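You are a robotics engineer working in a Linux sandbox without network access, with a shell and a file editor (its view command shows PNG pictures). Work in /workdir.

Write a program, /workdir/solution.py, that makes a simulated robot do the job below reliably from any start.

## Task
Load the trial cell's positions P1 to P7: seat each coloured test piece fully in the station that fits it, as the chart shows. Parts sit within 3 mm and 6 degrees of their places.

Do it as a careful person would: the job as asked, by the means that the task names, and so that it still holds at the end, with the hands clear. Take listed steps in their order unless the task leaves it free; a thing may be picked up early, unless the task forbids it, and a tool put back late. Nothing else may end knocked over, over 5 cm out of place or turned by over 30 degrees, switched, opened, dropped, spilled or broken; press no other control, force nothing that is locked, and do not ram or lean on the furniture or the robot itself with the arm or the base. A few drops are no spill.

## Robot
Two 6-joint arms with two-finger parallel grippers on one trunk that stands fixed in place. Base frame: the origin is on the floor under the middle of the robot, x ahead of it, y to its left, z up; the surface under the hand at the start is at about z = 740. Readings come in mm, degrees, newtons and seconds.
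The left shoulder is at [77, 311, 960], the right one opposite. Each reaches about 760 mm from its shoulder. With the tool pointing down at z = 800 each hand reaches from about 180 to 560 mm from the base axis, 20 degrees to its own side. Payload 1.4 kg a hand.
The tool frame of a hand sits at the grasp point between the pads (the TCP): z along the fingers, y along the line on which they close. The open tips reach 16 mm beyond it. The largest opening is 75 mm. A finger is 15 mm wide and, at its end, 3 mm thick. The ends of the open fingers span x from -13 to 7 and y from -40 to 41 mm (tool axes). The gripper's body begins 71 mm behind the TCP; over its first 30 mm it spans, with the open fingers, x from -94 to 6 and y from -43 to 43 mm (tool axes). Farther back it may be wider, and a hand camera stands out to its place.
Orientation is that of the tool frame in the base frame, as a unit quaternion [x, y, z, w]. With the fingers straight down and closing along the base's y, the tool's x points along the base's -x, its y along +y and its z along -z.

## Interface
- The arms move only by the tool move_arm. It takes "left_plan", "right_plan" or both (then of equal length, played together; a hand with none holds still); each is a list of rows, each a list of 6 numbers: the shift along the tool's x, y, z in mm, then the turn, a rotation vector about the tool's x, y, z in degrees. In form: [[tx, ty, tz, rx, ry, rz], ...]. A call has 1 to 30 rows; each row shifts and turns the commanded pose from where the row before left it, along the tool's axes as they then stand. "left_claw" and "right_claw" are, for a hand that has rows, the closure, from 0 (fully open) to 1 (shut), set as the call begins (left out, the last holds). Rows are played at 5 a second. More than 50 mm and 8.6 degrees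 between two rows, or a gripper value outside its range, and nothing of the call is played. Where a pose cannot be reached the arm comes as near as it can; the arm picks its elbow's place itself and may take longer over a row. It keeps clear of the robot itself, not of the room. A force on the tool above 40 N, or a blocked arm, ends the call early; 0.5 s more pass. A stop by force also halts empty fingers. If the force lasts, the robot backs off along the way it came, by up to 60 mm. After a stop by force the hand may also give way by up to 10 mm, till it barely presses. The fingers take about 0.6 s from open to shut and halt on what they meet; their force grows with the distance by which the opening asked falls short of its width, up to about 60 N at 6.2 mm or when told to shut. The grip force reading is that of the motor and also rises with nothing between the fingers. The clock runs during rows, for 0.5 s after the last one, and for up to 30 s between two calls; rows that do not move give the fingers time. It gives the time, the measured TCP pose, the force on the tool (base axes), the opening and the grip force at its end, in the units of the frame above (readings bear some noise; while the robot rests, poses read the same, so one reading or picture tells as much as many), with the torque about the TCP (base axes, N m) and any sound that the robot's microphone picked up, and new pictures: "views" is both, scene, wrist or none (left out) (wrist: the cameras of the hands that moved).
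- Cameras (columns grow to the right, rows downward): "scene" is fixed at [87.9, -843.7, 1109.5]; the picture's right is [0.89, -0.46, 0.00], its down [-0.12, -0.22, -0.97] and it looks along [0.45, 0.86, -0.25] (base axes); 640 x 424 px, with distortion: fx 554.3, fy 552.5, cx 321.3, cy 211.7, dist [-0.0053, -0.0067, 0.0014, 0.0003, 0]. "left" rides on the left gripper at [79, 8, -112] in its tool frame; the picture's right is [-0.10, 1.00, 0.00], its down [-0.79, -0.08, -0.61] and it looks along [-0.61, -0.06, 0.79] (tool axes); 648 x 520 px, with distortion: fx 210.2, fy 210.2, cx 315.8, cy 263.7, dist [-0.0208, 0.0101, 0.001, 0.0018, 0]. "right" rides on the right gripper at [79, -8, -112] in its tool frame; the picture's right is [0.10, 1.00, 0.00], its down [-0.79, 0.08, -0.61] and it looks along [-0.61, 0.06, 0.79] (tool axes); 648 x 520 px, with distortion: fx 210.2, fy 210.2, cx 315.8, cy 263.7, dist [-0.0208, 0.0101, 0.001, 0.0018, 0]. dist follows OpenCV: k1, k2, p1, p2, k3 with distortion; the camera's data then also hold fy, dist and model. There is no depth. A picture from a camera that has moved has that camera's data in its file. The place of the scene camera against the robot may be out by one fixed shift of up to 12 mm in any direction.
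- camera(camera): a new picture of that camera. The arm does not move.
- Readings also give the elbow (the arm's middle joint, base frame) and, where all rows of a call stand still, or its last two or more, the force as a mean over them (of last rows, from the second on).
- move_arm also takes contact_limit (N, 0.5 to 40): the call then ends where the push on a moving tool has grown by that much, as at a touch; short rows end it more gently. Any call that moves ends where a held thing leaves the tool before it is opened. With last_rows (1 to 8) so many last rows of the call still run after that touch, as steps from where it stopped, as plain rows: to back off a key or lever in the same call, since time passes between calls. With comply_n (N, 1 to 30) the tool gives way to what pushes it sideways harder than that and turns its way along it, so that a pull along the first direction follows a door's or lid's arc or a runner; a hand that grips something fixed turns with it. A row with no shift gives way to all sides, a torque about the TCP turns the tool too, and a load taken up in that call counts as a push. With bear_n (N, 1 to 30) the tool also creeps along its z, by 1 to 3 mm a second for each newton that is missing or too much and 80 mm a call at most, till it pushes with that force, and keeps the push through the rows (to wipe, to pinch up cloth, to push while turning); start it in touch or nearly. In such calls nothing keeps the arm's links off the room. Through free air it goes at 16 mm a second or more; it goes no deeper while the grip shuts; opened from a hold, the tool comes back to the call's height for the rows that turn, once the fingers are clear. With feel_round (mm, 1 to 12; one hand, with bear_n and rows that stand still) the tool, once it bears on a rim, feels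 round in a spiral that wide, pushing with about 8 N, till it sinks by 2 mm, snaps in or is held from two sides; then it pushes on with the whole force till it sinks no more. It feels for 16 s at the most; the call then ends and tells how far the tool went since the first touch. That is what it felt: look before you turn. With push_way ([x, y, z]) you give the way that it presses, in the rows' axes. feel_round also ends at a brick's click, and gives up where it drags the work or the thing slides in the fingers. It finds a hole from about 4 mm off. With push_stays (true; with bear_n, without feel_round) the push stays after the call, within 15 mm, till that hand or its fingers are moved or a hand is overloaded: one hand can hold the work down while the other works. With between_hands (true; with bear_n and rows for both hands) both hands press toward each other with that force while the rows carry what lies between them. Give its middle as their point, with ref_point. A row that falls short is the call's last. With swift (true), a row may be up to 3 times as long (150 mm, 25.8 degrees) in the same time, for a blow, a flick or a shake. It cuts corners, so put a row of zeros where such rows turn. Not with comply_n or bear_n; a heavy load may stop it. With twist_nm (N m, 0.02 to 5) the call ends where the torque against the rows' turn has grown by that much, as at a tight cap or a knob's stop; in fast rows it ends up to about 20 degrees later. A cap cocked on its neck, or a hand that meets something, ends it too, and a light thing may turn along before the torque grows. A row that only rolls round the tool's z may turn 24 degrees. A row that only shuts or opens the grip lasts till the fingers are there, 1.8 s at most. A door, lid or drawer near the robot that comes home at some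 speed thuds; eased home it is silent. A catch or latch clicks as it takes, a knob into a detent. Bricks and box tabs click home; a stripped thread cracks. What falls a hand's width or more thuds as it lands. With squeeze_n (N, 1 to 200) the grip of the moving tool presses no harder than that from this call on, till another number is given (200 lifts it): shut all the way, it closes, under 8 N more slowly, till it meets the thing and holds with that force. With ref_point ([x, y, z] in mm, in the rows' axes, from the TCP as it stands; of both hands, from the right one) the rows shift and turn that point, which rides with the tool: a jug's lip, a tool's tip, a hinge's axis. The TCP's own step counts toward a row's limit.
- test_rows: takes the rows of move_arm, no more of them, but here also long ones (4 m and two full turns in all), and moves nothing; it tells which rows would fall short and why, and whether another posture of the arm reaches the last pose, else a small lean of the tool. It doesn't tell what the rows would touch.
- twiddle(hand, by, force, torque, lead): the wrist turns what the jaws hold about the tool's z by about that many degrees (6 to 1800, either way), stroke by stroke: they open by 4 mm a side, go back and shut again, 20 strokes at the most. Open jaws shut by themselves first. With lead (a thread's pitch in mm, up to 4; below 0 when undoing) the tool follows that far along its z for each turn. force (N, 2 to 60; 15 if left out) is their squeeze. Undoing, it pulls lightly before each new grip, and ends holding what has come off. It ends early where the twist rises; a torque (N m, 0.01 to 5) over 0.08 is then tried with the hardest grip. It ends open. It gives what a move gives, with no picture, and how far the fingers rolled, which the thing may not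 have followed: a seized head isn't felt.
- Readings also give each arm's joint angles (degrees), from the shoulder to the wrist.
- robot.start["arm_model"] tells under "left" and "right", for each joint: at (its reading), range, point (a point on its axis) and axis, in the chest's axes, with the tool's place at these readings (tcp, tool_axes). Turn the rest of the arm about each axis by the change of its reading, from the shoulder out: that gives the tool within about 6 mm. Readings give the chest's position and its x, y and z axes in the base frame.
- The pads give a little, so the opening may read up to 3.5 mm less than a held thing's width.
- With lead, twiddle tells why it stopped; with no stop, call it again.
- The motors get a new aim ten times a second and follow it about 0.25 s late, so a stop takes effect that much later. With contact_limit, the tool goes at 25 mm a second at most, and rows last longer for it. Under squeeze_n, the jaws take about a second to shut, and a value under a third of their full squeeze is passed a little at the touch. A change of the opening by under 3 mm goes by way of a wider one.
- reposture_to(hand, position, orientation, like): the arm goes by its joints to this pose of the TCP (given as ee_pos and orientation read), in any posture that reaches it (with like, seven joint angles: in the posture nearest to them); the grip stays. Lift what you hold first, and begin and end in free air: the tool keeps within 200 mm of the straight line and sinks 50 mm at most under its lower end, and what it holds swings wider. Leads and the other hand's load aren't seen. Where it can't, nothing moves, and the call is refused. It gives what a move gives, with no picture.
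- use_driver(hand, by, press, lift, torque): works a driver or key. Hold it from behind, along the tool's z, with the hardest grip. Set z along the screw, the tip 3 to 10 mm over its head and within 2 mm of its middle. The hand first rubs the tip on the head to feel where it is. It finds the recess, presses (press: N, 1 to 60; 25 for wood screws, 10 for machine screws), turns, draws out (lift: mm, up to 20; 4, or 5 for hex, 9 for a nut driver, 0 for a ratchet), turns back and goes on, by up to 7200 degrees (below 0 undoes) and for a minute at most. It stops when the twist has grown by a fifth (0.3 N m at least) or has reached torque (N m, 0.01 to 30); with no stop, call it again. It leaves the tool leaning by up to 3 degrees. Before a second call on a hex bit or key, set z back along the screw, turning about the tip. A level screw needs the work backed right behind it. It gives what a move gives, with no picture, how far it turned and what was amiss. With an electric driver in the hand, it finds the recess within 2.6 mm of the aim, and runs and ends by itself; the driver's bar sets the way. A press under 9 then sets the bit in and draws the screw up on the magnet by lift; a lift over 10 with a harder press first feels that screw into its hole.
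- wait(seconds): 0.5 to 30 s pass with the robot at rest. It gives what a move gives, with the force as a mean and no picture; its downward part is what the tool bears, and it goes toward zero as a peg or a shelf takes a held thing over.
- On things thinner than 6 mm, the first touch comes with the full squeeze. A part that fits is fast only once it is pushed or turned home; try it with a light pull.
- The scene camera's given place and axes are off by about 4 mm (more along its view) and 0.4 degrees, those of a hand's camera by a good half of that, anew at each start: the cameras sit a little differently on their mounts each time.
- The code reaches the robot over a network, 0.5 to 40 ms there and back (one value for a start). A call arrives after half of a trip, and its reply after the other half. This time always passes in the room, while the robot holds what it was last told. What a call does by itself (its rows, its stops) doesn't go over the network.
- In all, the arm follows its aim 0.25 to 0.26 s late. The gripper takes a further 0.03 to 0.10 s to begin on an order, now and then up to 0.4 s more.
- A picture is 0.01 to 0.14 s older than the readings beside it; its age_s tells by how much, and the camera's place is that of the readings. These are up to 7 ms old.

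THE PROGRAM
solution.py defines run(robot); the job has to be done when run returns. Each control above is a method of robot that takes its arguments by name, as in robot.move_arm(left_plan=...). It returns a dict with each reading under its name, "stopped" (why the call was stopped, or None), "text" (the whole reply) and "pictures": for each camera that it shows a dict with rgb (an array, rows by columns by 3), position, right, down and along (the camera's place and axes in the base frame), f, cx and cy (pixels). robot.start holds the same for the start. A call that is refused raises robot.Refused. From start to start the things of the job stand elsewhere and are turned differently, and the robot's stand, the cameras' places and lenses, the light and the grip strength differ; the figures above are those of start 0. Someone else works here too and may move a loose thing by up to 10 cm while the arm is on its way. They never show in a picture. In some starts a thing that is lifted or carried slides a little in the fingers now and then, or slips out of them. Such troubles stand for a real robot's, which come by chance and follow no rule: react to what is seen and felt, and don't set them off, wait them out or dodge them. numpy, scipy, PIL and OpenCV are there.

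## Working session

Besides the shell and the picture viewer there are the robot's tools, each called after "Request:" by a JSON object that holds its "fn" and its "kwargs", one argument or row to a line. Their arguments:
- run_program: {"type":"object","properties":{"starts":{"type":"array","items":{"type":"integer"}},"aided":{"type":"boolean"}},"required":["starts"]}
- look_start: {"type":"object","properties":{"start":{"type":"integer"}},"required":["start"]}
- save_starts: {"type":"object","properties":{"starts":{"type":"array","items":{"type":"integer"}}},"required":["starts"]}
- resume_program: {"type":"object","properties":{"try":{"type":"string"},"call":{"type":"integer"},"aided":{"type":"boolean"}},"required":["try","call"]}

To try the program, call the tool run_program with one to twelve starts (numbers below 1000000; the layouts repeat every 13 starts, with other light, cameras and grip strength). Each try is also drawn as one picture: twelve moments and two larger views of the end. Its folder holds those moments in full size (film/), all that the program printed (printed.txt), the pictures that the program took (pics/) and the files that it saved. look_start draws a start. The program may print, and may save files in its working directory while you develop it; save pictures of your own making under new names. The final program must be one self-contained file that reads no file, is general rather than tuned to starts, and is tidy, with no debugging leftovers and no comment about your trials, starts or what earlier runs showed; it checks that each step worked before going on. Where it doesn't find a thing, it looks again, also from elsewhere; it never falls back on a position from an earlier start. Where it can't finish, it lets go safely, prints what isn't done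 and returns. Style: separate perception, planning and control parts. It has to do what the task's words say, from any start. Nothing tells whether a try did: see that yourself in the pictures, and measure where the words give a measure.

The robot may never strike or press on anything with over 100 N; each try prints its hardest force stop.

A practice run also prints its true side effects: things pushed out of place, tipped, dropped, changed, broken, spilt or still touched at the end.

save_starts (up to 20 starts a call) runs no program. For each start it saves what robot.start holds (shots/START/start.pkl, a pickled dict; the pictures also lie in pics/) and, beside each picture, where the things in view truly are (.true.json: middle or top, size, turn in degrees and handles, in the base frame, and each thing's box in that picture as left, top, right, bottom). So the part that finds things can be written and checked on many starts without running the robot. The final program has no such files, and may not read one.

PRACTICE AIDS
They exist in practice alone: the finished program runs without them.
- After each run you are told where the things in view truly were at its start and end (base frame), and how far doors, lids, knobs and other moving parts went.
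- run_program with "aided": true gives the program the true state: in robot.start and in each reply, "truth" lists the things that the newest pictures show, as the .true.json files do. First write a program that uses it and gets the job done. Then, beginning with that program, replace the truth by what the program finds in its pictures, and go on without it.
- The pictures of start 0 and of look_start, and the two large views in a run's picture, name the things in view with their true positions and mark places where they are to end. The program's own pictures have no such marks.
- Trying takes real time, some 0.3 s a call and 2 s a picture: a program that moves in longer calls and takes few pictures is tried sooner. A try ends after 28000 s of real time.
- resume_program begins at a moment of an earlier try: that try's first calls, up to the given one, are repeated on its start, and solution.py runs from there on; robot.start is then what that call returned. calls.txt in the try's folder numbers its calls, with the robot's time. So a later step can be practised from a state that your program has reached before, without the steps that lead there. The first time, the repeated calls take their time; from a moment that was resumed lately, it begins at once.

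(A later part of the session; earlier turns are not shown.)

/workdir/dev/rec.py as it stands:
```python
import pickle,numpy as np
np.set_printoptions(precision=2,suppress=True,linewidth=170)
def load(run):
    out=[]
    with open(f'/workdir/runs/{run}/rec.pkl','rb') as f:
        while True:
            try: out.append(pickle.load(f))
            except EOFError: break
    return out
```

```bash
cd /workdir; python3 dev/sm.py 023 | cut -c1-330 | grep -v '^ *$' | grep -v "^the \|^All"
```

```text
== 023_start33
  80 slug l l15 w34+24 c0.0 hp G32.4 uu L-1 8 1 1? in(-0.2 0.4 0.4)  Ssl.88(-0.3)
 153 block r l50 w28+24 c1.9 hp G27.4 uu L1 5 2 1 in(-1.0 0.3 1.8)  Sbl.94(1.3)
 217 bush r l40 w34+24 c0.9 hp G33.0 uu L-2 20 8 -0 in(-0.2 -0.1 -0.1)  Sbu.93(-0.1)
 294 plug l l35 w26+24 c0.7 hp G25.5 uu L0 8 1? in(0.3 0.6 0.7)  Spl.75(-0.4)
 351 shaft l l50 w30+24 c6.8 ~hp G29.0 uuu L1 9 0 in(1.0 0.3 0.2)  Ssh.95(0.8 r6 t6) Ssh.95(0.0 r6 t6) Ssh.95(0.2 r6 t6)
 446 shaft r l11 w30+24 c3.1  Ssh.94(0.7 r6 t6)hp G29.3 uu L-2 8 1 1 in(-0.3 -0.3 1.3)  Ssh.89(-0.5 r3 t3)
 502 key l l35 w44+24 c8.5 RELAY ~hp G43.2 uu L-0 -0
 570 key r l35 w44+24 c2.4 hp G43.2 uuu L-0 4 1 1 in(-0.5 -0.1 1.2)  Ske.96(1.1)
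 653 link r l5 w24+24 c3.6 hp G23.6 uu L-1 9 1 1 in(-0.2 0.3 0.6)  Sli.95(-0.1) Ssl.91(-0.8) Sbl.89(1.1) Sbu.82(-0.2) Spl.96(-0.3) Ssh.95(-0.3 r2 t3) Ske.94(0.7) Sli.84(0.5)
== 023_start34
~~~
  84 slug l l20 w34+24 c0.1 hp G32.6 uu L0 7 1 1 in(-0.5 0.6 0.6)  Ssl.93(-0.5)
 131 block r l65 w28+24 c4.5 ~
 145 block r l60 w28+24 c3.1 ~~h~p~p G27.5 ~~~u~u L2 20 20~ in(1.9 -1.3 19.5) ~u~u L2 20 20~ in(5.8 -2.0 19.7) ~u~u L5 22 22~[slid 2 0 1 -0 -0 0] in(5.2 -2.3 19.4) ~u~u L3 20 20~ in(9.2 1.8 19.9) ~u~u L2 20 20~ in(1.8 -1.2 19.6) ~u~u L2 20 20~ in(7.5 -2.2 19.7) ~u~u L3 20 20~ in(4.0 -1.5 19.8) 
   !!344.7 NOTE astray [ 0.  -0.6  2.  -0.5  0.1 -0.1]
     ~u~u L3 20 20~ in(5.4 0.1 19.7) ~u
   !!370.2 NOTE creep [-0.   0.2 -1.2  0.7  0.4  0. ]
     ~u~u L3 20 20~ in(1.8 0.2 19.6) 
   !!389.7 NOTE astray in settle [ 0.   0.3 -1.9  0.9  0.1 -0. ]
     ~u L3 20 20~ in(6.6 -1.1 19.6) 
   !!401.5 MISHAP the blue block does not go into its station
     u L-1 1 S-
 462 block l l55 w28+24 c2.7 hp G27.2 [slid 3 0 2 0 -1 0]uuu L-2 5 2 2 in(0.4 0.5 2.0)  Sbl.75(1.1)
 522 bush r l35 w34+24 c0.6 ~
 535 bush r l35 w34+24 c0.6 hpp G33.0 uu L-2 17 2 -0 in(-0.2 -0.2 0.3)  Sbu.92(0.0)
 598 plug l l35 w26+24 c0.7 hp G25.3 [slid 3 0 4 0 4 0]uu L-1 3 0 in(-0.1 0.2 0.6)  Spl.78(-0.3)
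 676 shaft l l45 w30+24 c6.4 hp G29.1 u L-0 18 18 18 17 18 in(7.9 0.1 18.1) u
   !!745.8 NOTE creep [ 0.1 -0.3 -1.4  0.8  0.5 -0. ]
     uuu L-1 3 0 in(0.4 0.3 0.6)  Ssh.94(1.0 r-0 t1)
 765 key l l15 w16+24 c7.1 RELAY hp G15.5 uu L1 1
 826 key r l50 w44+24 c2.9 hp G43.5 uu L1 16 16 in(-0.6 -0.6 14.9) u
   !!899.0 NOTE creep [ 0.1  0.3 -1.1  1.5  1.1 -0. ]
     u L-0 2 1 1 in(-0.4 -1.1 1.4) 
   !!916.5 NOTE astray [-0.   0.8  1.6 -1.8 -0.1 -0. ]
      Ske.96(1.1)
 916 link r l20 w24+24 c4.0 
 925 link r l20 w24+24 c3.8 hp G23.1 [slid 1 0 4 -0 -1 -0]uu L-1 7 0 in(-0.7 0.2 0.2)  Sli.91(-0.9) Ssl.93(-1.0) Sbl.90(1.1) Sbu.76(-0.2) Spl.79(1.3) Ssh.97(0.6 r-2 t1) Ske.84(-0.4) Sli.81(0.0)
== 023_start35
~
  79 slug l l10 w34+24 c0.1 hp G32.4 uuu L0 9 0 in(-0.6 0.2 -0.1)  Ssl.90(-0.6)
 164 block r l50 w28+24 c2.3 hp G27.0 uuuu L-1 3 1 1 in(-0.7 -0.1 1.6)  Sbl.92(1.3)
 242 bush r l25 w34+24 c0.2 hp G33.1 
   !!261.6 STOP t: 261.6
   !!261.6 MISHAP the right arm was stopped: stopped in row 10 (right hand): the held thing left the tool; the commanded pose is now the measured one
      S-
 270 bush r l25 w34+24 c0.2 hp G32.9 [slid 2 0 2 0 -2 -0]uuu L-1 18 5 1 1 in(-0.7 -0.5 0.8)  Sbu.88(-0.6)
 343 plug l l45 w26+24 c2.1 hp G25.2 uu L-0 6 1 1 in(0.5 1.0 0.8)  Spl.75(0.1)
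 418 shaft r l16 w30+24 c12.8 hp G30.0 u
   !!472.7 NOTE creep [-0.1 -0.  -1.   0.8 -0.1 -0. ]
     uu L-1 11 1 1 in(0.7 -0.6 0.7)  Ssh.90(-1.2 r5 t5)
 495 key r l60 w44+24 c3.2 ~~h~p G43.6 ~uuu L-1 4 1 1 in(-0.6 -0.7 0.7)  Ske.87(1.5)
 575 link r l35 w24+24 c3.9 hp G23.2 [slid 2 -0 2 -0 -2 -0]uuu L-0 10 0 in(-0.7 0.4 0.4)  Sli.93(-0.2) Ssl.90(-0.5) Sbl.88(1.8) Sbu.69(-0.7) Spl.82(1.3) Ssh.94(-0.3 r4 t5) Ske.95(0.6) Sli.83(-0.2)
== 023_start36
  82 slug l l10 w34+24 c0.1 hp G32.9 uu L1 10 -0 in(-0.3 0.4 -0.2)  Ssl.92(-0.6)
 148 block r l60 w28+24 c8.1 hp G27.5 u L-0 6 0 in(-0.3 -0.1 0.8)  Sbl.98(0.8)
 217 bush r l30 w34+24 c0.6 hp G32.8 uu L-1 16 3 0 in(0.2 -0.1 0.1)  Sbu.90(0.1)
 277 plug l l20 w26+24 c0.1 hp G25.3 uuuuuuuuuuuu L-2 7 -1? in(-0.6 -1.0 -0.7)  Spl.81(1.6)
 392 shaft l l30 w30+24 c4.9 ~
 400 shaft l l30 w30+24 c4.8 ~~h~p G29.4 ~u L-7 2 0 in(-0.5 -0.4 0.0)  Ssh.94(0.2 r-2 t1)
 463 key l l55 w44+24 c3.2 hp G43.2 [slid 3 0 3 0 0 -0]uu L-1 1 1 in(-0.1 -0.4 1.4)  Ske.93(1.2)
 534 link r l10 w24+24 c4.1 ~~h~p G23.2 ~uu L1 10 1 1 in(-0.5 0.5 0.7)  Sli.96(-0.8) Ssl.89(-0.2) Sbl.94(1.1) Sbu.72(-0.3) Spl.79(0.7) Ssh.95(0.8 r-1 t1) Ske.95(0.0) Sli.89(-0.0)
== 023_start37
~
  77 slug l l10 w34+24 c0.0 hp G33.0 uuu L-2 8 -0 in(-0.3 -0.2 0.2)  Ssl.87(-0.2)
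 123 block r l10 w28+24 c5.1 RELAY hp G27.4 u L1 1
 186 block l l35 w28+24 c1.0 hp G27.4 uu L-1 3 1 1 in(-0.1 -0.0 1.1)  Sbl.97(1.5)
 252 bush l l50 w34+24 c1.6 ~~h~p G33.1 ~uuu L-3 18 7 -0 in(0.3 -0.3 -0.3)  Sbu.91(0.1)
 321 plug l l10 w26+24 c0.0 hp G25.4 uu L-2 5 1? in(0.2 1.0 0.9)  Spl.76(-0.2)
 387 shaft l l20 w30+24 c4.4 hp G29.2 u L-1 11 1 in(-0.5 -0.2 0.3)  Ssh.85(-0.5 r-5 t4) Ssh.91(0.4 r-5 t4)
 454 key l l40 w44+24 c2.7 hp G43.3 u L-2 4 1 1 in(0.1 -0.1 1.7)  Ske.89(1.6)
 518 link r l10 w24+24 c3.7 hp G23.7 uuu L-0 1 0 in(-0.2 0.2 0.1)  Sli.94(-0.7) Ssl.84(-1.0) Sbl.89(1.1) Sbu.67(-0.1) Spl.75(0.2) Ssh.93(0.4 r-4 t4) Ske.97(1.0) Sli.82(-0.2)
== 023_start38
  76 slug l l15 w34+24 c0.0 hp G32.7 ?u L-2 6 5 5 5 4[slid 0 -0 4 0 1 -0] in(-0.7 -0.1 0.8)  Ssl.87(0.5)
 141 block r l65 w28+24 c5.8 hp G27.3 uu L-3 1 1 in(-0.1 -0.2 1.1)  Sbl.91(0.6)
 215 bush r l40 w34+24 c0.9 hp G32.8 uu L-2 15 1 in(-1.1 -1.0 0.5)  Sbu.93(-0.1)
 276 plug l l15 w26+24 c0.1 hp G25.3 ?uu L-2 8 -0? in(0.4 0.6 0.1)  Spl.80(-0.6)
 335 shaft l l25 w30+24 c4.4 ~~h~p G29.4 ~u L-5 5 0 in(-0.3 -0.2 0.2)  Ssh.91(-0.3 r-4 t5)
 397 key l l45 w44+24 c2.8 
   !!406.4 MISHAP the purple key is not where it was
      S- S- S- S-
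   !!435.9 NOTE located purple key 0.66 [-100.2  257.7   12.4] [0. 0. 1.] 3 T[412.0, 308.0, 764.0] y45.0 t0
 436 key l l45 w44+24 c2.8 h~p G43.3 
   !!455.7 STOP t: 455.7
   !!455.7 MISHAP the left arm was stopped: stopped in row 9 (left hand): the held thing left the tool; the commanded pose is now the measured one
      S- S- S- S-
   !!483.2 NOTE located purple key 0.64 [-98.2 260.6  12.4] [0. 0. 1.] 3 T[414.0, 310.0, 764.0] y48.0 t0
 483 key l l43 w44+24 c2.7 hp G43.5 uu L-0 10 1 1 1 in(-0.5 -0.9 0.9)  Ske.94(0.7)
 550 link r l10 w24+24 c4.0 hp G23.3 u L-3 6 0 in(-0.3 0.5 0.2)  Sli.94(-0.4) Ssl.88(-0.1) Sbl.87(1.0) Sbu.63(-0.7) Spl.76(0.9) Ssh.98(0.7 r-5 t5) Ske.87(1.4) Sli.89(-0.3) Ssh.91(0.6 r-6 t5) Ssh.92(0.5 r-6 t5)
 642 shaft l l30 w30+24 c5.5  Ssh.94(0.1 r-5 t5)hp G29.1 
   !!671.8 STOP t: 671.8
   !!671.8 MISHAP the left arm was stopped: stopped in row 10 (left hand): the held thing left the tool; the commanded pose is now the measured one
      Ssh.96(0.2 r16 t15) Ssh.95(0.1 r15 t15) Ssh.90(0.5 r18 t15) Ssh.90(-0.7 r15 t15)
   !!704.5 NOTE located orange shaft 0.79 [ -0.8 -54.8  34.9] [-0.  -1.  -0.3] 3 T[511.0, -5.0, 787.0] y-70.0 t15
 704 shaft l l30 w30+24 c7.5  Ssh.90(-0.1 r14 t15)hp G29.1 uu L-1 8 0 in(-0.5 -0.2 0.4)  Ssh.91(-0.1 r1 t3) Ssl.82(0.0) Sbl.87(0.9) Sbu.63(-1.0) Spl.75(1.1) Ssh.92(0.2 r1 t3) Ske.89(1.1) Sli.88(-0.2)
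here it was
== 023_start39
~~~
  86 slug l l20 w34+24 c0.1 hp G32.0 u L0 9 1 in(-1.2 0.1 0.7)  Ssl.90(-0.5)
 150 block r l65 w28+24 c3.8 hp G27.1 uu L-1 16 16 in(-0.8 0.2 15.9) u L1 5 0 in(-0.4 -0.4 0.9)  Sbl.98(0.8)
 236 bush r l35 w34+24 c0.8 hp G33.1 uu L-2 17 0 in(-0.8 -0.7 0.2)  Sbu.90(-0.5)
 315 plug l l35 w26+24 c0.7 hp G25.1 uu L-3 5 0? in(-0.2 0.2 0.4)  Spl.79(-0.2)
 374 shaft l l50 w30+24 c6.6 hp G28.9 uu L1 8 0 in(-0.2 -0.1 0.1)  Ssh.95(0.4 r3 t3)
 434 key l l50 w16+24 c9.7 RELAY 
   !!440.9 NOTE astray [-0.  -0.5  1.7 -1.3 -0.5 -0.4]
     hp G15.4 u L-1 -0
 488 key r l50 w44+24 c2.9 hp G43.3 uuuu L1 14 1 2 in(-0.5 -1.4 1.5)  Ske.94(0.8)
 568 link r l15 w24+24 c3.8 hp G23.4 uu L1 5 0 in(-0.8 0.4 0.5)  Sli.87(-0.2) Ssl.89(-0.4) Sbl.89(1.5) Sbu.76(-0.2) Spl.79(0.4) Ssh.90(-0.1 r3 t3) Ske.96(0.0) Sli.86(0.3)
== 023_start40
~
  72 slug l l30 w34+24 c0.4 hp G32.4 u L-2 7 1 1 in(-1.0 0.4 0.9)  Ssl.93(0.1)
 118 block r l65 w28+24 c10.9 hp G27.6 [slid 2 0 1 -0 0 0]uu
   !!190.6 NOTE creep [-0.   0.2  1.2 -0.4 -0.8  0. ]
     uu
   !!196.3 NOTE creep [-0.  -0.3 -1.   0.6  0.2 -0. ]
     uu L0 6 1 1 in(0.7 -0.0 1.6)  Sbl.98(0.5)
 222 bush r l40 w34+24 c1.0 hp G33.0 u
   !!272.8 NOTE creep [-0.  -0.1 -1.5  0.4  0.3  0. ]
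     uu
   !!278.4 NOTE creep [-0.1 -0.   1.1 -0.5 -1.  -0. ]
     uuuu L-4 16 -0 in(-0.8 -0.5 0.2)  Sbu.90(-0.3)
 308 plug l l45 w26+24 c1.8 hp G25.6 uuu L-1 4 0 in(0.6 1.2 0.6)  Spl.73(0.1)
 391 shaft l l45 w30+24 c10.3 hp G29.0 uu L-1 2 1 in(-0.8 -0.0 0.7)  Ssh.97(0.3 r-1 t45)
 450 key l l60 w46+12 c24.0 RELAY h
   !!465.7 NOTE creep [ 0.1  0.   1.2 -1.1  0.6  0. ]
     p G44.6 uu L1 1
 537 key r l55 w44+24 c3.3 hp G43.5 
   !!559.4 STOP t: 559.4
   !!559.4 MISHAP the right arm was stopped: stopped in row 9 (right hand): the held thing left the tool; the commanded pose is now the measured one
      S-
   !!575.8 NOTE glimpses purple key [[-139.0, 102.0]]
      S-
 593 key r l55 w16+24 c10.5 RELAY hp G15.5 uu L1 1
 648 key r l55 w44+24 c2.9 hp G43.4 [slid 3 0 3 0 -1 0]uu L1 8 -0 in(-0.6 -0.4 1.1) 
   !!717.4 NOTE astray [ 0.1  0.7 -2.   0.5 -0.2  0.2]
      Ske.89(1.0)
 717 link r l30 w24+24 c4.4 hp G23.5 u L0 8 0 in(-0.6 0.1 0.4)  Sli.92(-0.3) Ssl.92(-0.5) Sbl.90(1.3) Sbu.73(-0.4) Ssh.96(0.4 r-1 t45) Sli.84(-0.1) Spl.90(-0.1) Ske.92(1.0)
```

```bash
cd /workdir && for s in 33 34 35 36 37 38 39 40; do echo "== $s"; awk '/PLAN orange/{f=1} /PLAN (purple|white)/{f=0} f' runs/023_start$s/log.txt | grep -E "inside|STATION|PLAN" -B1 | grep -vE "^--|v[0-9]+ " | cut -c1-170 | head -9; done
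```

```text
== 33
 350.9 PLAN orange shaft left lean 50 w30+24 c6.8 [-119.   381.1   13.4] -> None
 412.6   held q0.96 chg [ 0.3  0.3 -0.4 -0.1  0.2 -0.2]  [  0.8 -55.8  34.5] T[513.0, -156.0, 787.0] y110.0 t0
 412.6   inside [ 1.   0.3  0.2  0.1 -0.1  0.2] F [0.8, -1.3, 0.8]
 418.2   STATION orange shaft q0.95 g0.8 [-0.1 -0.3  0.8  5.9  0.9 -0. ] T[512.0, -156.0, 787.0] y110.0 t6
 434.0   STATION orange shaft q0.95 g1.0 [ 0.6  0.3  0.   6.5 -0.2 -0.5] T[512.0, -156.0, 787.0] y110.0 t6
 440.5   STATION orange shaft q0.95 g1.0 [ 0.8 -0.4  0.2  5.9  0.7  0.7] T[512.0, -156.0, 787.0] y110.0 t6
 446.0 PLAN orange shaft right lean 11 w30+24 c3.1 [ -1.2 -54.4  41.1] -> None
 455.6   STATION orange shaft q0.94 g0.9 [ 0.5 -0.8  0.7  5.5  1.6  0. ] T[512.0, -156.0, 787.0] y110.0 t6
 496.2   held q0.80 chg [ 0.3  0.  -0.4 -0.1 -0.1 -0. ]  [ -0.2 -54.7  35.5] T[512.0, -155.0, 788.0] y110.0 t2
== 34
 675.8 PLAN orange shaft left lean 45 w30+24 c6.4 [-92.3 401.1  13.3] -> None
 736.3   held q0.90 chg [-0.1 -0.   0.5  0.1  0.3  0.1]  [  2.8 -62.   52.4] T[565.0, -113.0, 805.0] y110.0 t2
 736.3   inside [ 7.9  0.1 18.1  0.2 -1.4 -0.1] F [3.0, -2.8, 7.1]
 759.2   held q0.90 chg [ 0.2 -0.1 -0.5  0.2 -0.2  0.3]  [  0.6 -55.2  34.9] T[563.0, -106.0, 787.0] y110.0 t1
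 759.2   inside [ 0.4  0.3  0.6 -0.1 -0.2  0.2] F [6.1, -4.4, 3.2]
 765.0   STATION orange shaft q0.94 g0.8 [ 0.1  0.5  1.  -0.4  0.7 -0.1] T[563.0, -106.0, 787.0] y110.0 t1
== 35
 417.5 PLAN orange shaft right lean 16 w30+24 c12.8 [-102.8   33.9   16. ] -> None
 488.8   held q0.89 chg [ 0.4  0.1 -0.2  0.2  0.4 -0.2]  [ -0.  -55.7  35. ] T[512.0, -106.0, 787.0] y109.0 t3
 488.8   inside [ 0.7 -0.6  0.7 -0.5 -0.2 -0. ] F [4.7, 1.9, 2.5]
 494.7   STATION orange shaft q0.90 g0.9 [ 0.1 -0.3 -1.2  4.9  0.2 -0.4] T[512.0, -106.0, 787.0] y110.0 t5
== 36
 391.8 PLAN orange shaft left lean 30 w30+24 c4.9 [ 74.  443.2  12.3] -> None
 399.9   spot orange shaft 0.78 [ 36.8 409.5   3.1   0.   -0.1  58.6]
 399.9 PLAN orange shaft left lean 30 w30+24 c4.8 [ 34.9 406.3  12.6] -> None
 456.8   held q0.82 chg [-0.5 -0.   0.6 -0.   0.2 -0.1]  [ -0.3 -54.6  34.3] T[511.0, -55.0, 787.0] y110.0 t0
 456.8   inside [-0.5 -0.4  0.   0.   0.1  0.2] F [-5.6, 3.8, 0.1]
 462.6   STATION orange shaft q0.94 g0.9 [ 0.1  0.   0.2 -1.9  1.3  0.1] T[512.0, -55.0, 787.0] y110.0 t1
== 37
 386.8 PLAN orange shaft left lean 20 w30+24 c4.4 [-109.2  200.9   11.4] -> None
 432.4   held q0.70 chg [-0.5 -0.   0.9  0.  -0.4 -0.1]  [ -0.1 -54.7  34.6] T[512.0, 45.0, 787.0] y-70.0 t1
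 432.4   inside [-0.5 -0.2  0.3 -0.3  0.2  0.1] F [-2.9, 0.5, 0.5]
 438.7   STATION orange shaft q0.85 g0.9 [ 0.2  0.  -0.5 -5.3  1.2 -0.2] T[512.0, 45.0, 787.0] y-70.0 t4
 448.5   STATION orange shaft q0.91 g1.0 [-0.1  0.2  0.4 -4.6  0.8  0.9] T[512.0, 45.0, 787.0] y-70.0 t4
== 38
 335.1 PLAN orange shaft left lean 25 w30+24 c4.4 [-207.5  326.5   12.3] -> None
 391.1   held q0.88 chg [-1.2 -0.   0.9  0.2  0.2 -0. ]  [ -0.1 -54.8  34.5] T[512.0, -5.0, 787.0] y-70.0 t1
 391.1   inside [-0.3 -0.2  0.2 -0.2  0.1  0.1] F [3.6, -2.2, 2.3]
 397.1   STATION orange shaft q0.91 g0.8 [ 0.1  0.4 -0.3 -4.4  1.  -0. ] T[512.0, -5.0, 787.0] y-70.0 t5
 642.3 PLAN orange shaft left lean 30 w30+24 c5.5 [  0.5 -52.9  43.8] -> None
 660.6   STATION orange shaft q0.94 g0.8 [-0.   0.3  0.1 -5.4  0.9 -0.2] T[512.0, -5.0, 787.0] y-70.0 t5
 690.1   STATION orange shaft q0.96 g1.1 [-0.8 -0.5  0.2 15.9 -1.3 -0.8] T[511.0, -5.0, 787.0] y-70.0 t15
 691.2   STATION orange shaft q0.95 g1.1 [-0.8 -0.5  0.1 15.3 -1.3 -0.8] T[511.0, -5.0, 787.0] y-70.0 t15
 696.9   STATION orange shaft q0.90 g1.0 [-0.5 -0.6  0.5 18.  -1.4 -0.7] T[511.0, -5.0, 787.0] y-70.0 t15
== 39
 373.7 PLAN orange shaft left lean 50 w30+24 c6.6 [-97.4 343.5  13.5] -> None
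 428.2   held q0.94 chg [-0.2  0.   0.3 -0.  -0.2  0. ]  [  0.1 -54.9  34.4] T[562.0, -55.0, 787.0] y110.0 t0
 428.2   inside [-0.2 -0.1  0.1 -0.2  0.3 -0. ] F [-1.2, 0.3, 1.2]
 434.1   STATION orange shaft q0.95 g0.8 [-0.1 -0.3  0.4  3.2  0.4  0.1] T[562.0, -55.0, 787.0] y110.0 t3
== 40
 391.1 PLAN orange shaft left lean 45 w30+24 c10.3 [-142.1  278.2   13.9] -> None
 444.4   held q0.76 chg [ 0.1 -0.  -0.5  0.2 -0.4  0.1]  [ -0.2 -54.2  35. ] T[613.0, -106.0, 787.0] y110.0 t45
 444.4   inside [-0.8 -0.   0.7  0.4 -0.4  0.2] F [-1.3, 0.4, 1.9]
 450.1   STATION orange shaft q0.97 g0.8 [ 0.   0.1  0.3 -0.8  0.4  0.5] T[613.0, -106.0, 787.0] y110.0 t45
```

```bash
cd /workdir && head -75 runs/023_start34/log.txt | grep -v "spot" | cut -c1-170; cat dev/vw.py
```

```text
   0.0 mount [-0.1  0.5 -1.4  0.1 -0.  -0. ] 0.95
   0.0 mount [-0.8 -0.1  1.8  0.1 -0.2 -0.2] 0.94
   0.0 v1 l q0.84 n1682 [-18.8 -13.3   0.6  -2.5   3.5   0.6] 
   0.0 v2 r q0.85 n1314 [-0.3 34.9 22.1  2.1  2.1  0.1] 
  13.0 v3 l q0.87 n2222 [-5.5 -2.2  2.   0.1 -0.3 -0.2] 
  21.4 v4 l q0.88 n2387 [-0.8  1.4 -0.1 -0.2 -0.1 -0.1] 
  30.8 v5 l q0.84 n1720 [ 0.4  0.9  1.9  0.  -0.1 -0. ] 
  44.0 v6 r q0.25 n2289 [13.2 -8.7  4.8 -1.4 -3.  -3.6] UNREG
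  52.3 v7 r q0.37 n2221 [-10.9  17.7   2.8   0.7   0.6  -2. ] UNREG
  61.6 v8 r q0.45 n2296 [ -5.7   9.9 -21.6   1.4  -1.9  -0.9] UNREG
  61.6 cell [550.  -41.  751.6  -0.1   0.7   1.5] L [-1.7 -0.1  0.1  3.8 -1.4  1.1  0.4  0.4  0.4] R [-0.5 -0.8 -0.7 -1.1 -0.1 -2.3  0.5  0.2  0.5]
  61.6    blue block [ 732.6 -363.   765.3] 0.88 2.0
  61.6    green bush [ 515.7 -499.2  764.4] 0.81 1.3
  61.6    red slug [528.3 212.4 766.5] 0.94 1.8
  61.6    yellow plug [393.6 192.8 769.4] 0.92 1.6
  61.6    orange shaft [453.7 354.9 754.7] 0.83 1.4
  61.6    purple key [557.4 330.4 762.8] 0.86 1.5
  61.6    white link [ 401.8 -291.6  752. ] 0.92 1.5
  73.7 v9 l q0.89 n1132 [-1.1  0.8  1.3  0.1 -0.2  0.1] 
  79.4 v10 l q0.89 n1059 [-0.5 -0.5 -1.2 -0.2  0.3 -0.1] 
  84.3 v11 l q0.87 n1343 [-1.5 -0.1  0.1 -0.1 -0.1  0.1] 
  84.3 PLAN red slug left lean 20 w34+24 c0.1 [-16.9 254.2  36. ] -> None
  90.5 v12 l q0.88 n1828 [-0.4  0.2 -0.   0.  -0.1 -0. ] 
  94.2 v13 l q0.88 n1669 [ 0.5  0.6  0.1 -0.1  0.  -0.1] 
  94.2   track red slug 0.87 [-15.5 254.3  14.9  -0.   -0.   -6.2] T[547.0, 204.0, 767.0] y-27.0 t0
  94.2   pick red slug h30 [ 1.2 -0.2  4.3 -0.8 -0.3 -0.7]
  98.6 v14 l q0.87 n1215 [-0.4  0.5 -0.4 -0.  -0.1  0. ] 
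  98.6   track red slug 0.89 [-15.6 254.1  14.8  -0.1  -0.1  -7.1] T[547.0, 204.0, 767.0] y-27.0 t0
  98.6   pick red slug h0 [ 1.   1.  -0.1 -0.3 -0.   0.9]
 100.3 GRIP red slug 32.6 want 34 at [ 6.4 -1.  20.3]
 102.6 v15 l q0.86 n1839 [-0.9  0.5 -0.5  0.  -0.1  0.1] 
 102.6   held q0.74 chg [-0.2 -0.1 -0.   0.2 -0.2 -0.1]  [-16.5 255.2  69.4] T[546.0, 205.0, 821.0] y-26.0 t1
 108.2 v16 l q0.89 n1788 [ 1.1  0.9  0.2  0.1  0.1 -0.1] 
 108.2   held q0.85 chg [-0.8 -0.1  0.9 -0.1  1.7  0. ]  [ -2.6 165.8  83.5] T[560.0, 115.0, 835.0] y-35.0 t1
 113.6 v17 l q0.88 n1639 [ 0.9  0.5  0.3 -0.   0.  -0.1] 
 113.6   held q0.84 chg [-0.5 -0.   0.6 -0.   1.4  0. ]  [  3.8 164.8  63.2] T[566.0, 114.0, 815.0] y-35.0 t1
 113.6   line_up [ 0.3  1.1 12.   0.   0.4  0.1] F [-1.3, -0.1, -1.5]
 114.8 v18 l q0.88 n1649 [ 0.6  0.6  0.4 -0.   0.  -0. ] 
 114.8   held q0.82 chg [-0.4 -0.   0.5 -0.   1.4  0. ]  [  3.7 164.1  63.2] T[566.0, 114.0, 815.0] y-35.0 t1
 114.8   line_up [ 0.   0.3 12.  -0.2  0.5  0. ] F [3.0, -0.5, -1.4]
 117.0   lowered [-0.4 -1.2  0.5 -0.3  0.4 -0. ] F [-4.1, 1.7, 0.5]
 119.8   pressed [-0.4  0.5  7.1  0.1  0.7  0.1] F [2.1, -0.9, -1.8]
 122.5   pressed [-1.1 -1.1  0.7  0.2  0.4 -0.1] F [5.2, -1.5, 1.3]
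 125.3   pressed [-1.1  0.   0.6  0.  -0.   0. ] F [0.0, -1.4, 2.1]
 125.3 v19 l q0.87 n1336 [-0.1  0.4  0.1  0.  -0.  -0. ] 
 125.3   held q0.76 chg [-0.5 -0.1  0.6 -0.1  1.   0. ]  [ -0.3 165.6  34.8] T[562.0, 115.0, 787.0] y-35.0 t0
 125.3   inside [-0.5  0.6  0.6  0.1  0.   0. ] F [0.0, -1.4, 2.1]
 131.1 v20 l q0.89 n1847 [-1.1  0.4 -0.1  0.1 -0.1  0. ] 
 131.1   STATION red slug q0.93 g0.9 [ 0.2  0.2 -0.5  1.1  1.5  0. ] T[562.0, 115.0, 787.0] y-35.0 t0
 131.1 PLAN blue block right lean 65 w28+24 c4.5 [ 164.8 -332.4   40. ] -> None
 145.2 v21 r q0.19 n853 [  7.6 -12.    8.   -5.4   1.   -2.5] UNREG
 145.2 PLAN blue block right lean 60 w28+24 c3.1 [ 149.6 -325.3   32.2] -> None
 151.1 v22 r q0.25 n927 [-8.2  8.  -3.2  2.1  0.2 -0.6] UNREG
 156.1 v23 r q0.22 n850 [ 1.4 15.6 21.9  2.7  2.1 -1.8] UNREG
 156.1   track blue block 0.80 [ 151.7 -322.    16.5   -0.6    0.    29.9] T[704.0, -349.0, 767.0] y-56.0 t0
 156.1   pick blue block h34 [ 1.9 -0.7  3.9  0.4 -0.1  4.2]
 163.8 v24 r q0.23 n544 [-2.6  7.5  4.1  1.2  0.2 -1.7] UNREG
 163.8   track blue block 0.96 [ 154.4 -317.3   15.    -0.9   -0.1   31.3] T[704.0, -349.0, 767.0] y-56.0 t0
 163.8   pick blue block h0 [-2.8 -4.  -0.6  0.5  0.7 -1.2]
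 169.3 v25 r q0.34 n576 [-4.9  2.3 -2.2  0.4 -0.4 -1.7] UNREG
 169.3   track blue block 0.91 [ 154.3 -317.9   14.3   -1.1   -0.2   32.1] T[704.0, -349.0, 767.0] y-56.0 t0
 169.3   pick blue block h0 [-0.3  0.8 -1.2  1.6 -0.7 -0.4]
 170.5 GRIP blue block 27.5 want 28 at [12.1 -1.1 11.5]
 172.8 v26 r q0.31 n855 [-9.4 10.9 -6.1  3.3 -0.5 -0.2] UNREG
 172.8   held q0.84 chg [ 1.1  0.1  1.   0.   0.1 -0.1]  [ 154.4 -318.7   70.6] T[704.0, -348.0, 821.0] y-57.0 t1
 206.6 v27 r q0.17 n650 [ 3.4 -2.  -1.5 -1.1  1.3 -3. ] UNREG
 206.6   held q0.88 chg [-0.2  0.1  0.3 -0.  -1.1  0.1]  [ 94.  113.1 138.8] T[629.0, 82.0, 889.0] y-59.0 t2
 212.5 v28 r q0.18 n630 [ 5.2 -2.5 -3.1 -1.7  0.6 -2.7] UNREG
 212.5   held q0.89 chg [-0.1  0.1  0.2 -0.  -1.   0. ]  [ 97.2 112.3 119.3] T[632.0, 81.0, 870.0] y-58.0 t2
 212.5   line_up [-0.7  1.5 18.3  0.   0.6  0.2] F [4.5, 3.6, -0.1]
"""python3 dev/vw.py RUN n1 n2 .. -> v/g.png : whole pictures of these views with the cell's edges"""
import sys; sys.path.insert(0,'/workdir/dev')
from rec import *; import sol; from sol import *
def views(run):
    out={}
    for r in load(run):
        if r[1]=='view':
            _,_,n,h,pic,wh,pose,info,reg,mount,q,c,op,pl,vals=r
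            out[n]=dict(t=r[0],hand=h,pic=pic,white=wh,pose=pose,reg=reg,mount=mount,q=q,c=c,op=op,places={p:pl[p.name] for p in PIECES if p.name in pl},vals=vals)
    return out
def make(d):
    pic=dict(d['pic']);pic['rgb']=cv2.imdecode(pic['png'],1);v=View(pic,d['white']);v.pose=d['pose'];v.registered=d['reg']
    v.robot=[s.placed(inv(d['mount'])) for s in hand_solids(d['op'])];return v
def draw(v,shapes,k=1):
    im=(255*(v.image.clip(0,255)/255)**.7).astype(np.uint8);im=cv2.resize(im,None,fx=k,fy=k,interpolation=cv2.INTER_CUBIC)
    for shape,P,col in shapes:
        pts=shape.edges_seen_from((inv(P)@v.pose)[:3,3])[0];loc=carry(inv(v.pose)@P,pts);ok=v.shows(loc)
        for s in v.robot: ok&=~s.hides(np.zeros(3),loc)
        for p in (v.pixels(loc[ok])+.5)*k-.5: cv2.circle(im,tuple((p*8).astype(int)),3,col,-1,cv2.LINE_AA,3)
    return im
if __name__=='__main__':
    V=views(sys.argv[1]);ims=[]
    for n in map(int,sys.argv[2:]):
        v=make(V[n]);ims.append(draw(v,[(CELL,EYE,(0,255,255))]+[(p.shape,P,(0,255,0)) for p,P in V[n]['places'].items()]))
    while len(ims)%2 and len(ims)>1: ims.append(ims[0]*0)
    cv2.imwrite('/workdir/v/g.png',(np.vstack([np.hstack(ims[k:k+2]) for k in range(0,len(ims),2)]))[...,::-1])
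```

```bash
cd /workdir && ls && wc -l src/*.py
```

```text
dev
pics
runs
shots
solution.py
src
src_015
src_018
src_021
src_022pre
src_023
src_v1
start0
v
   214 src/10_geometry.py
   358 src/20_models.py
   582 src/30_vision.py
   214 src/35_observer.py
   453 src/40_planning.py
   168 src/50_control.py
   272 src/55_hand.py
   244 src/60_job.py
  2505 total
```

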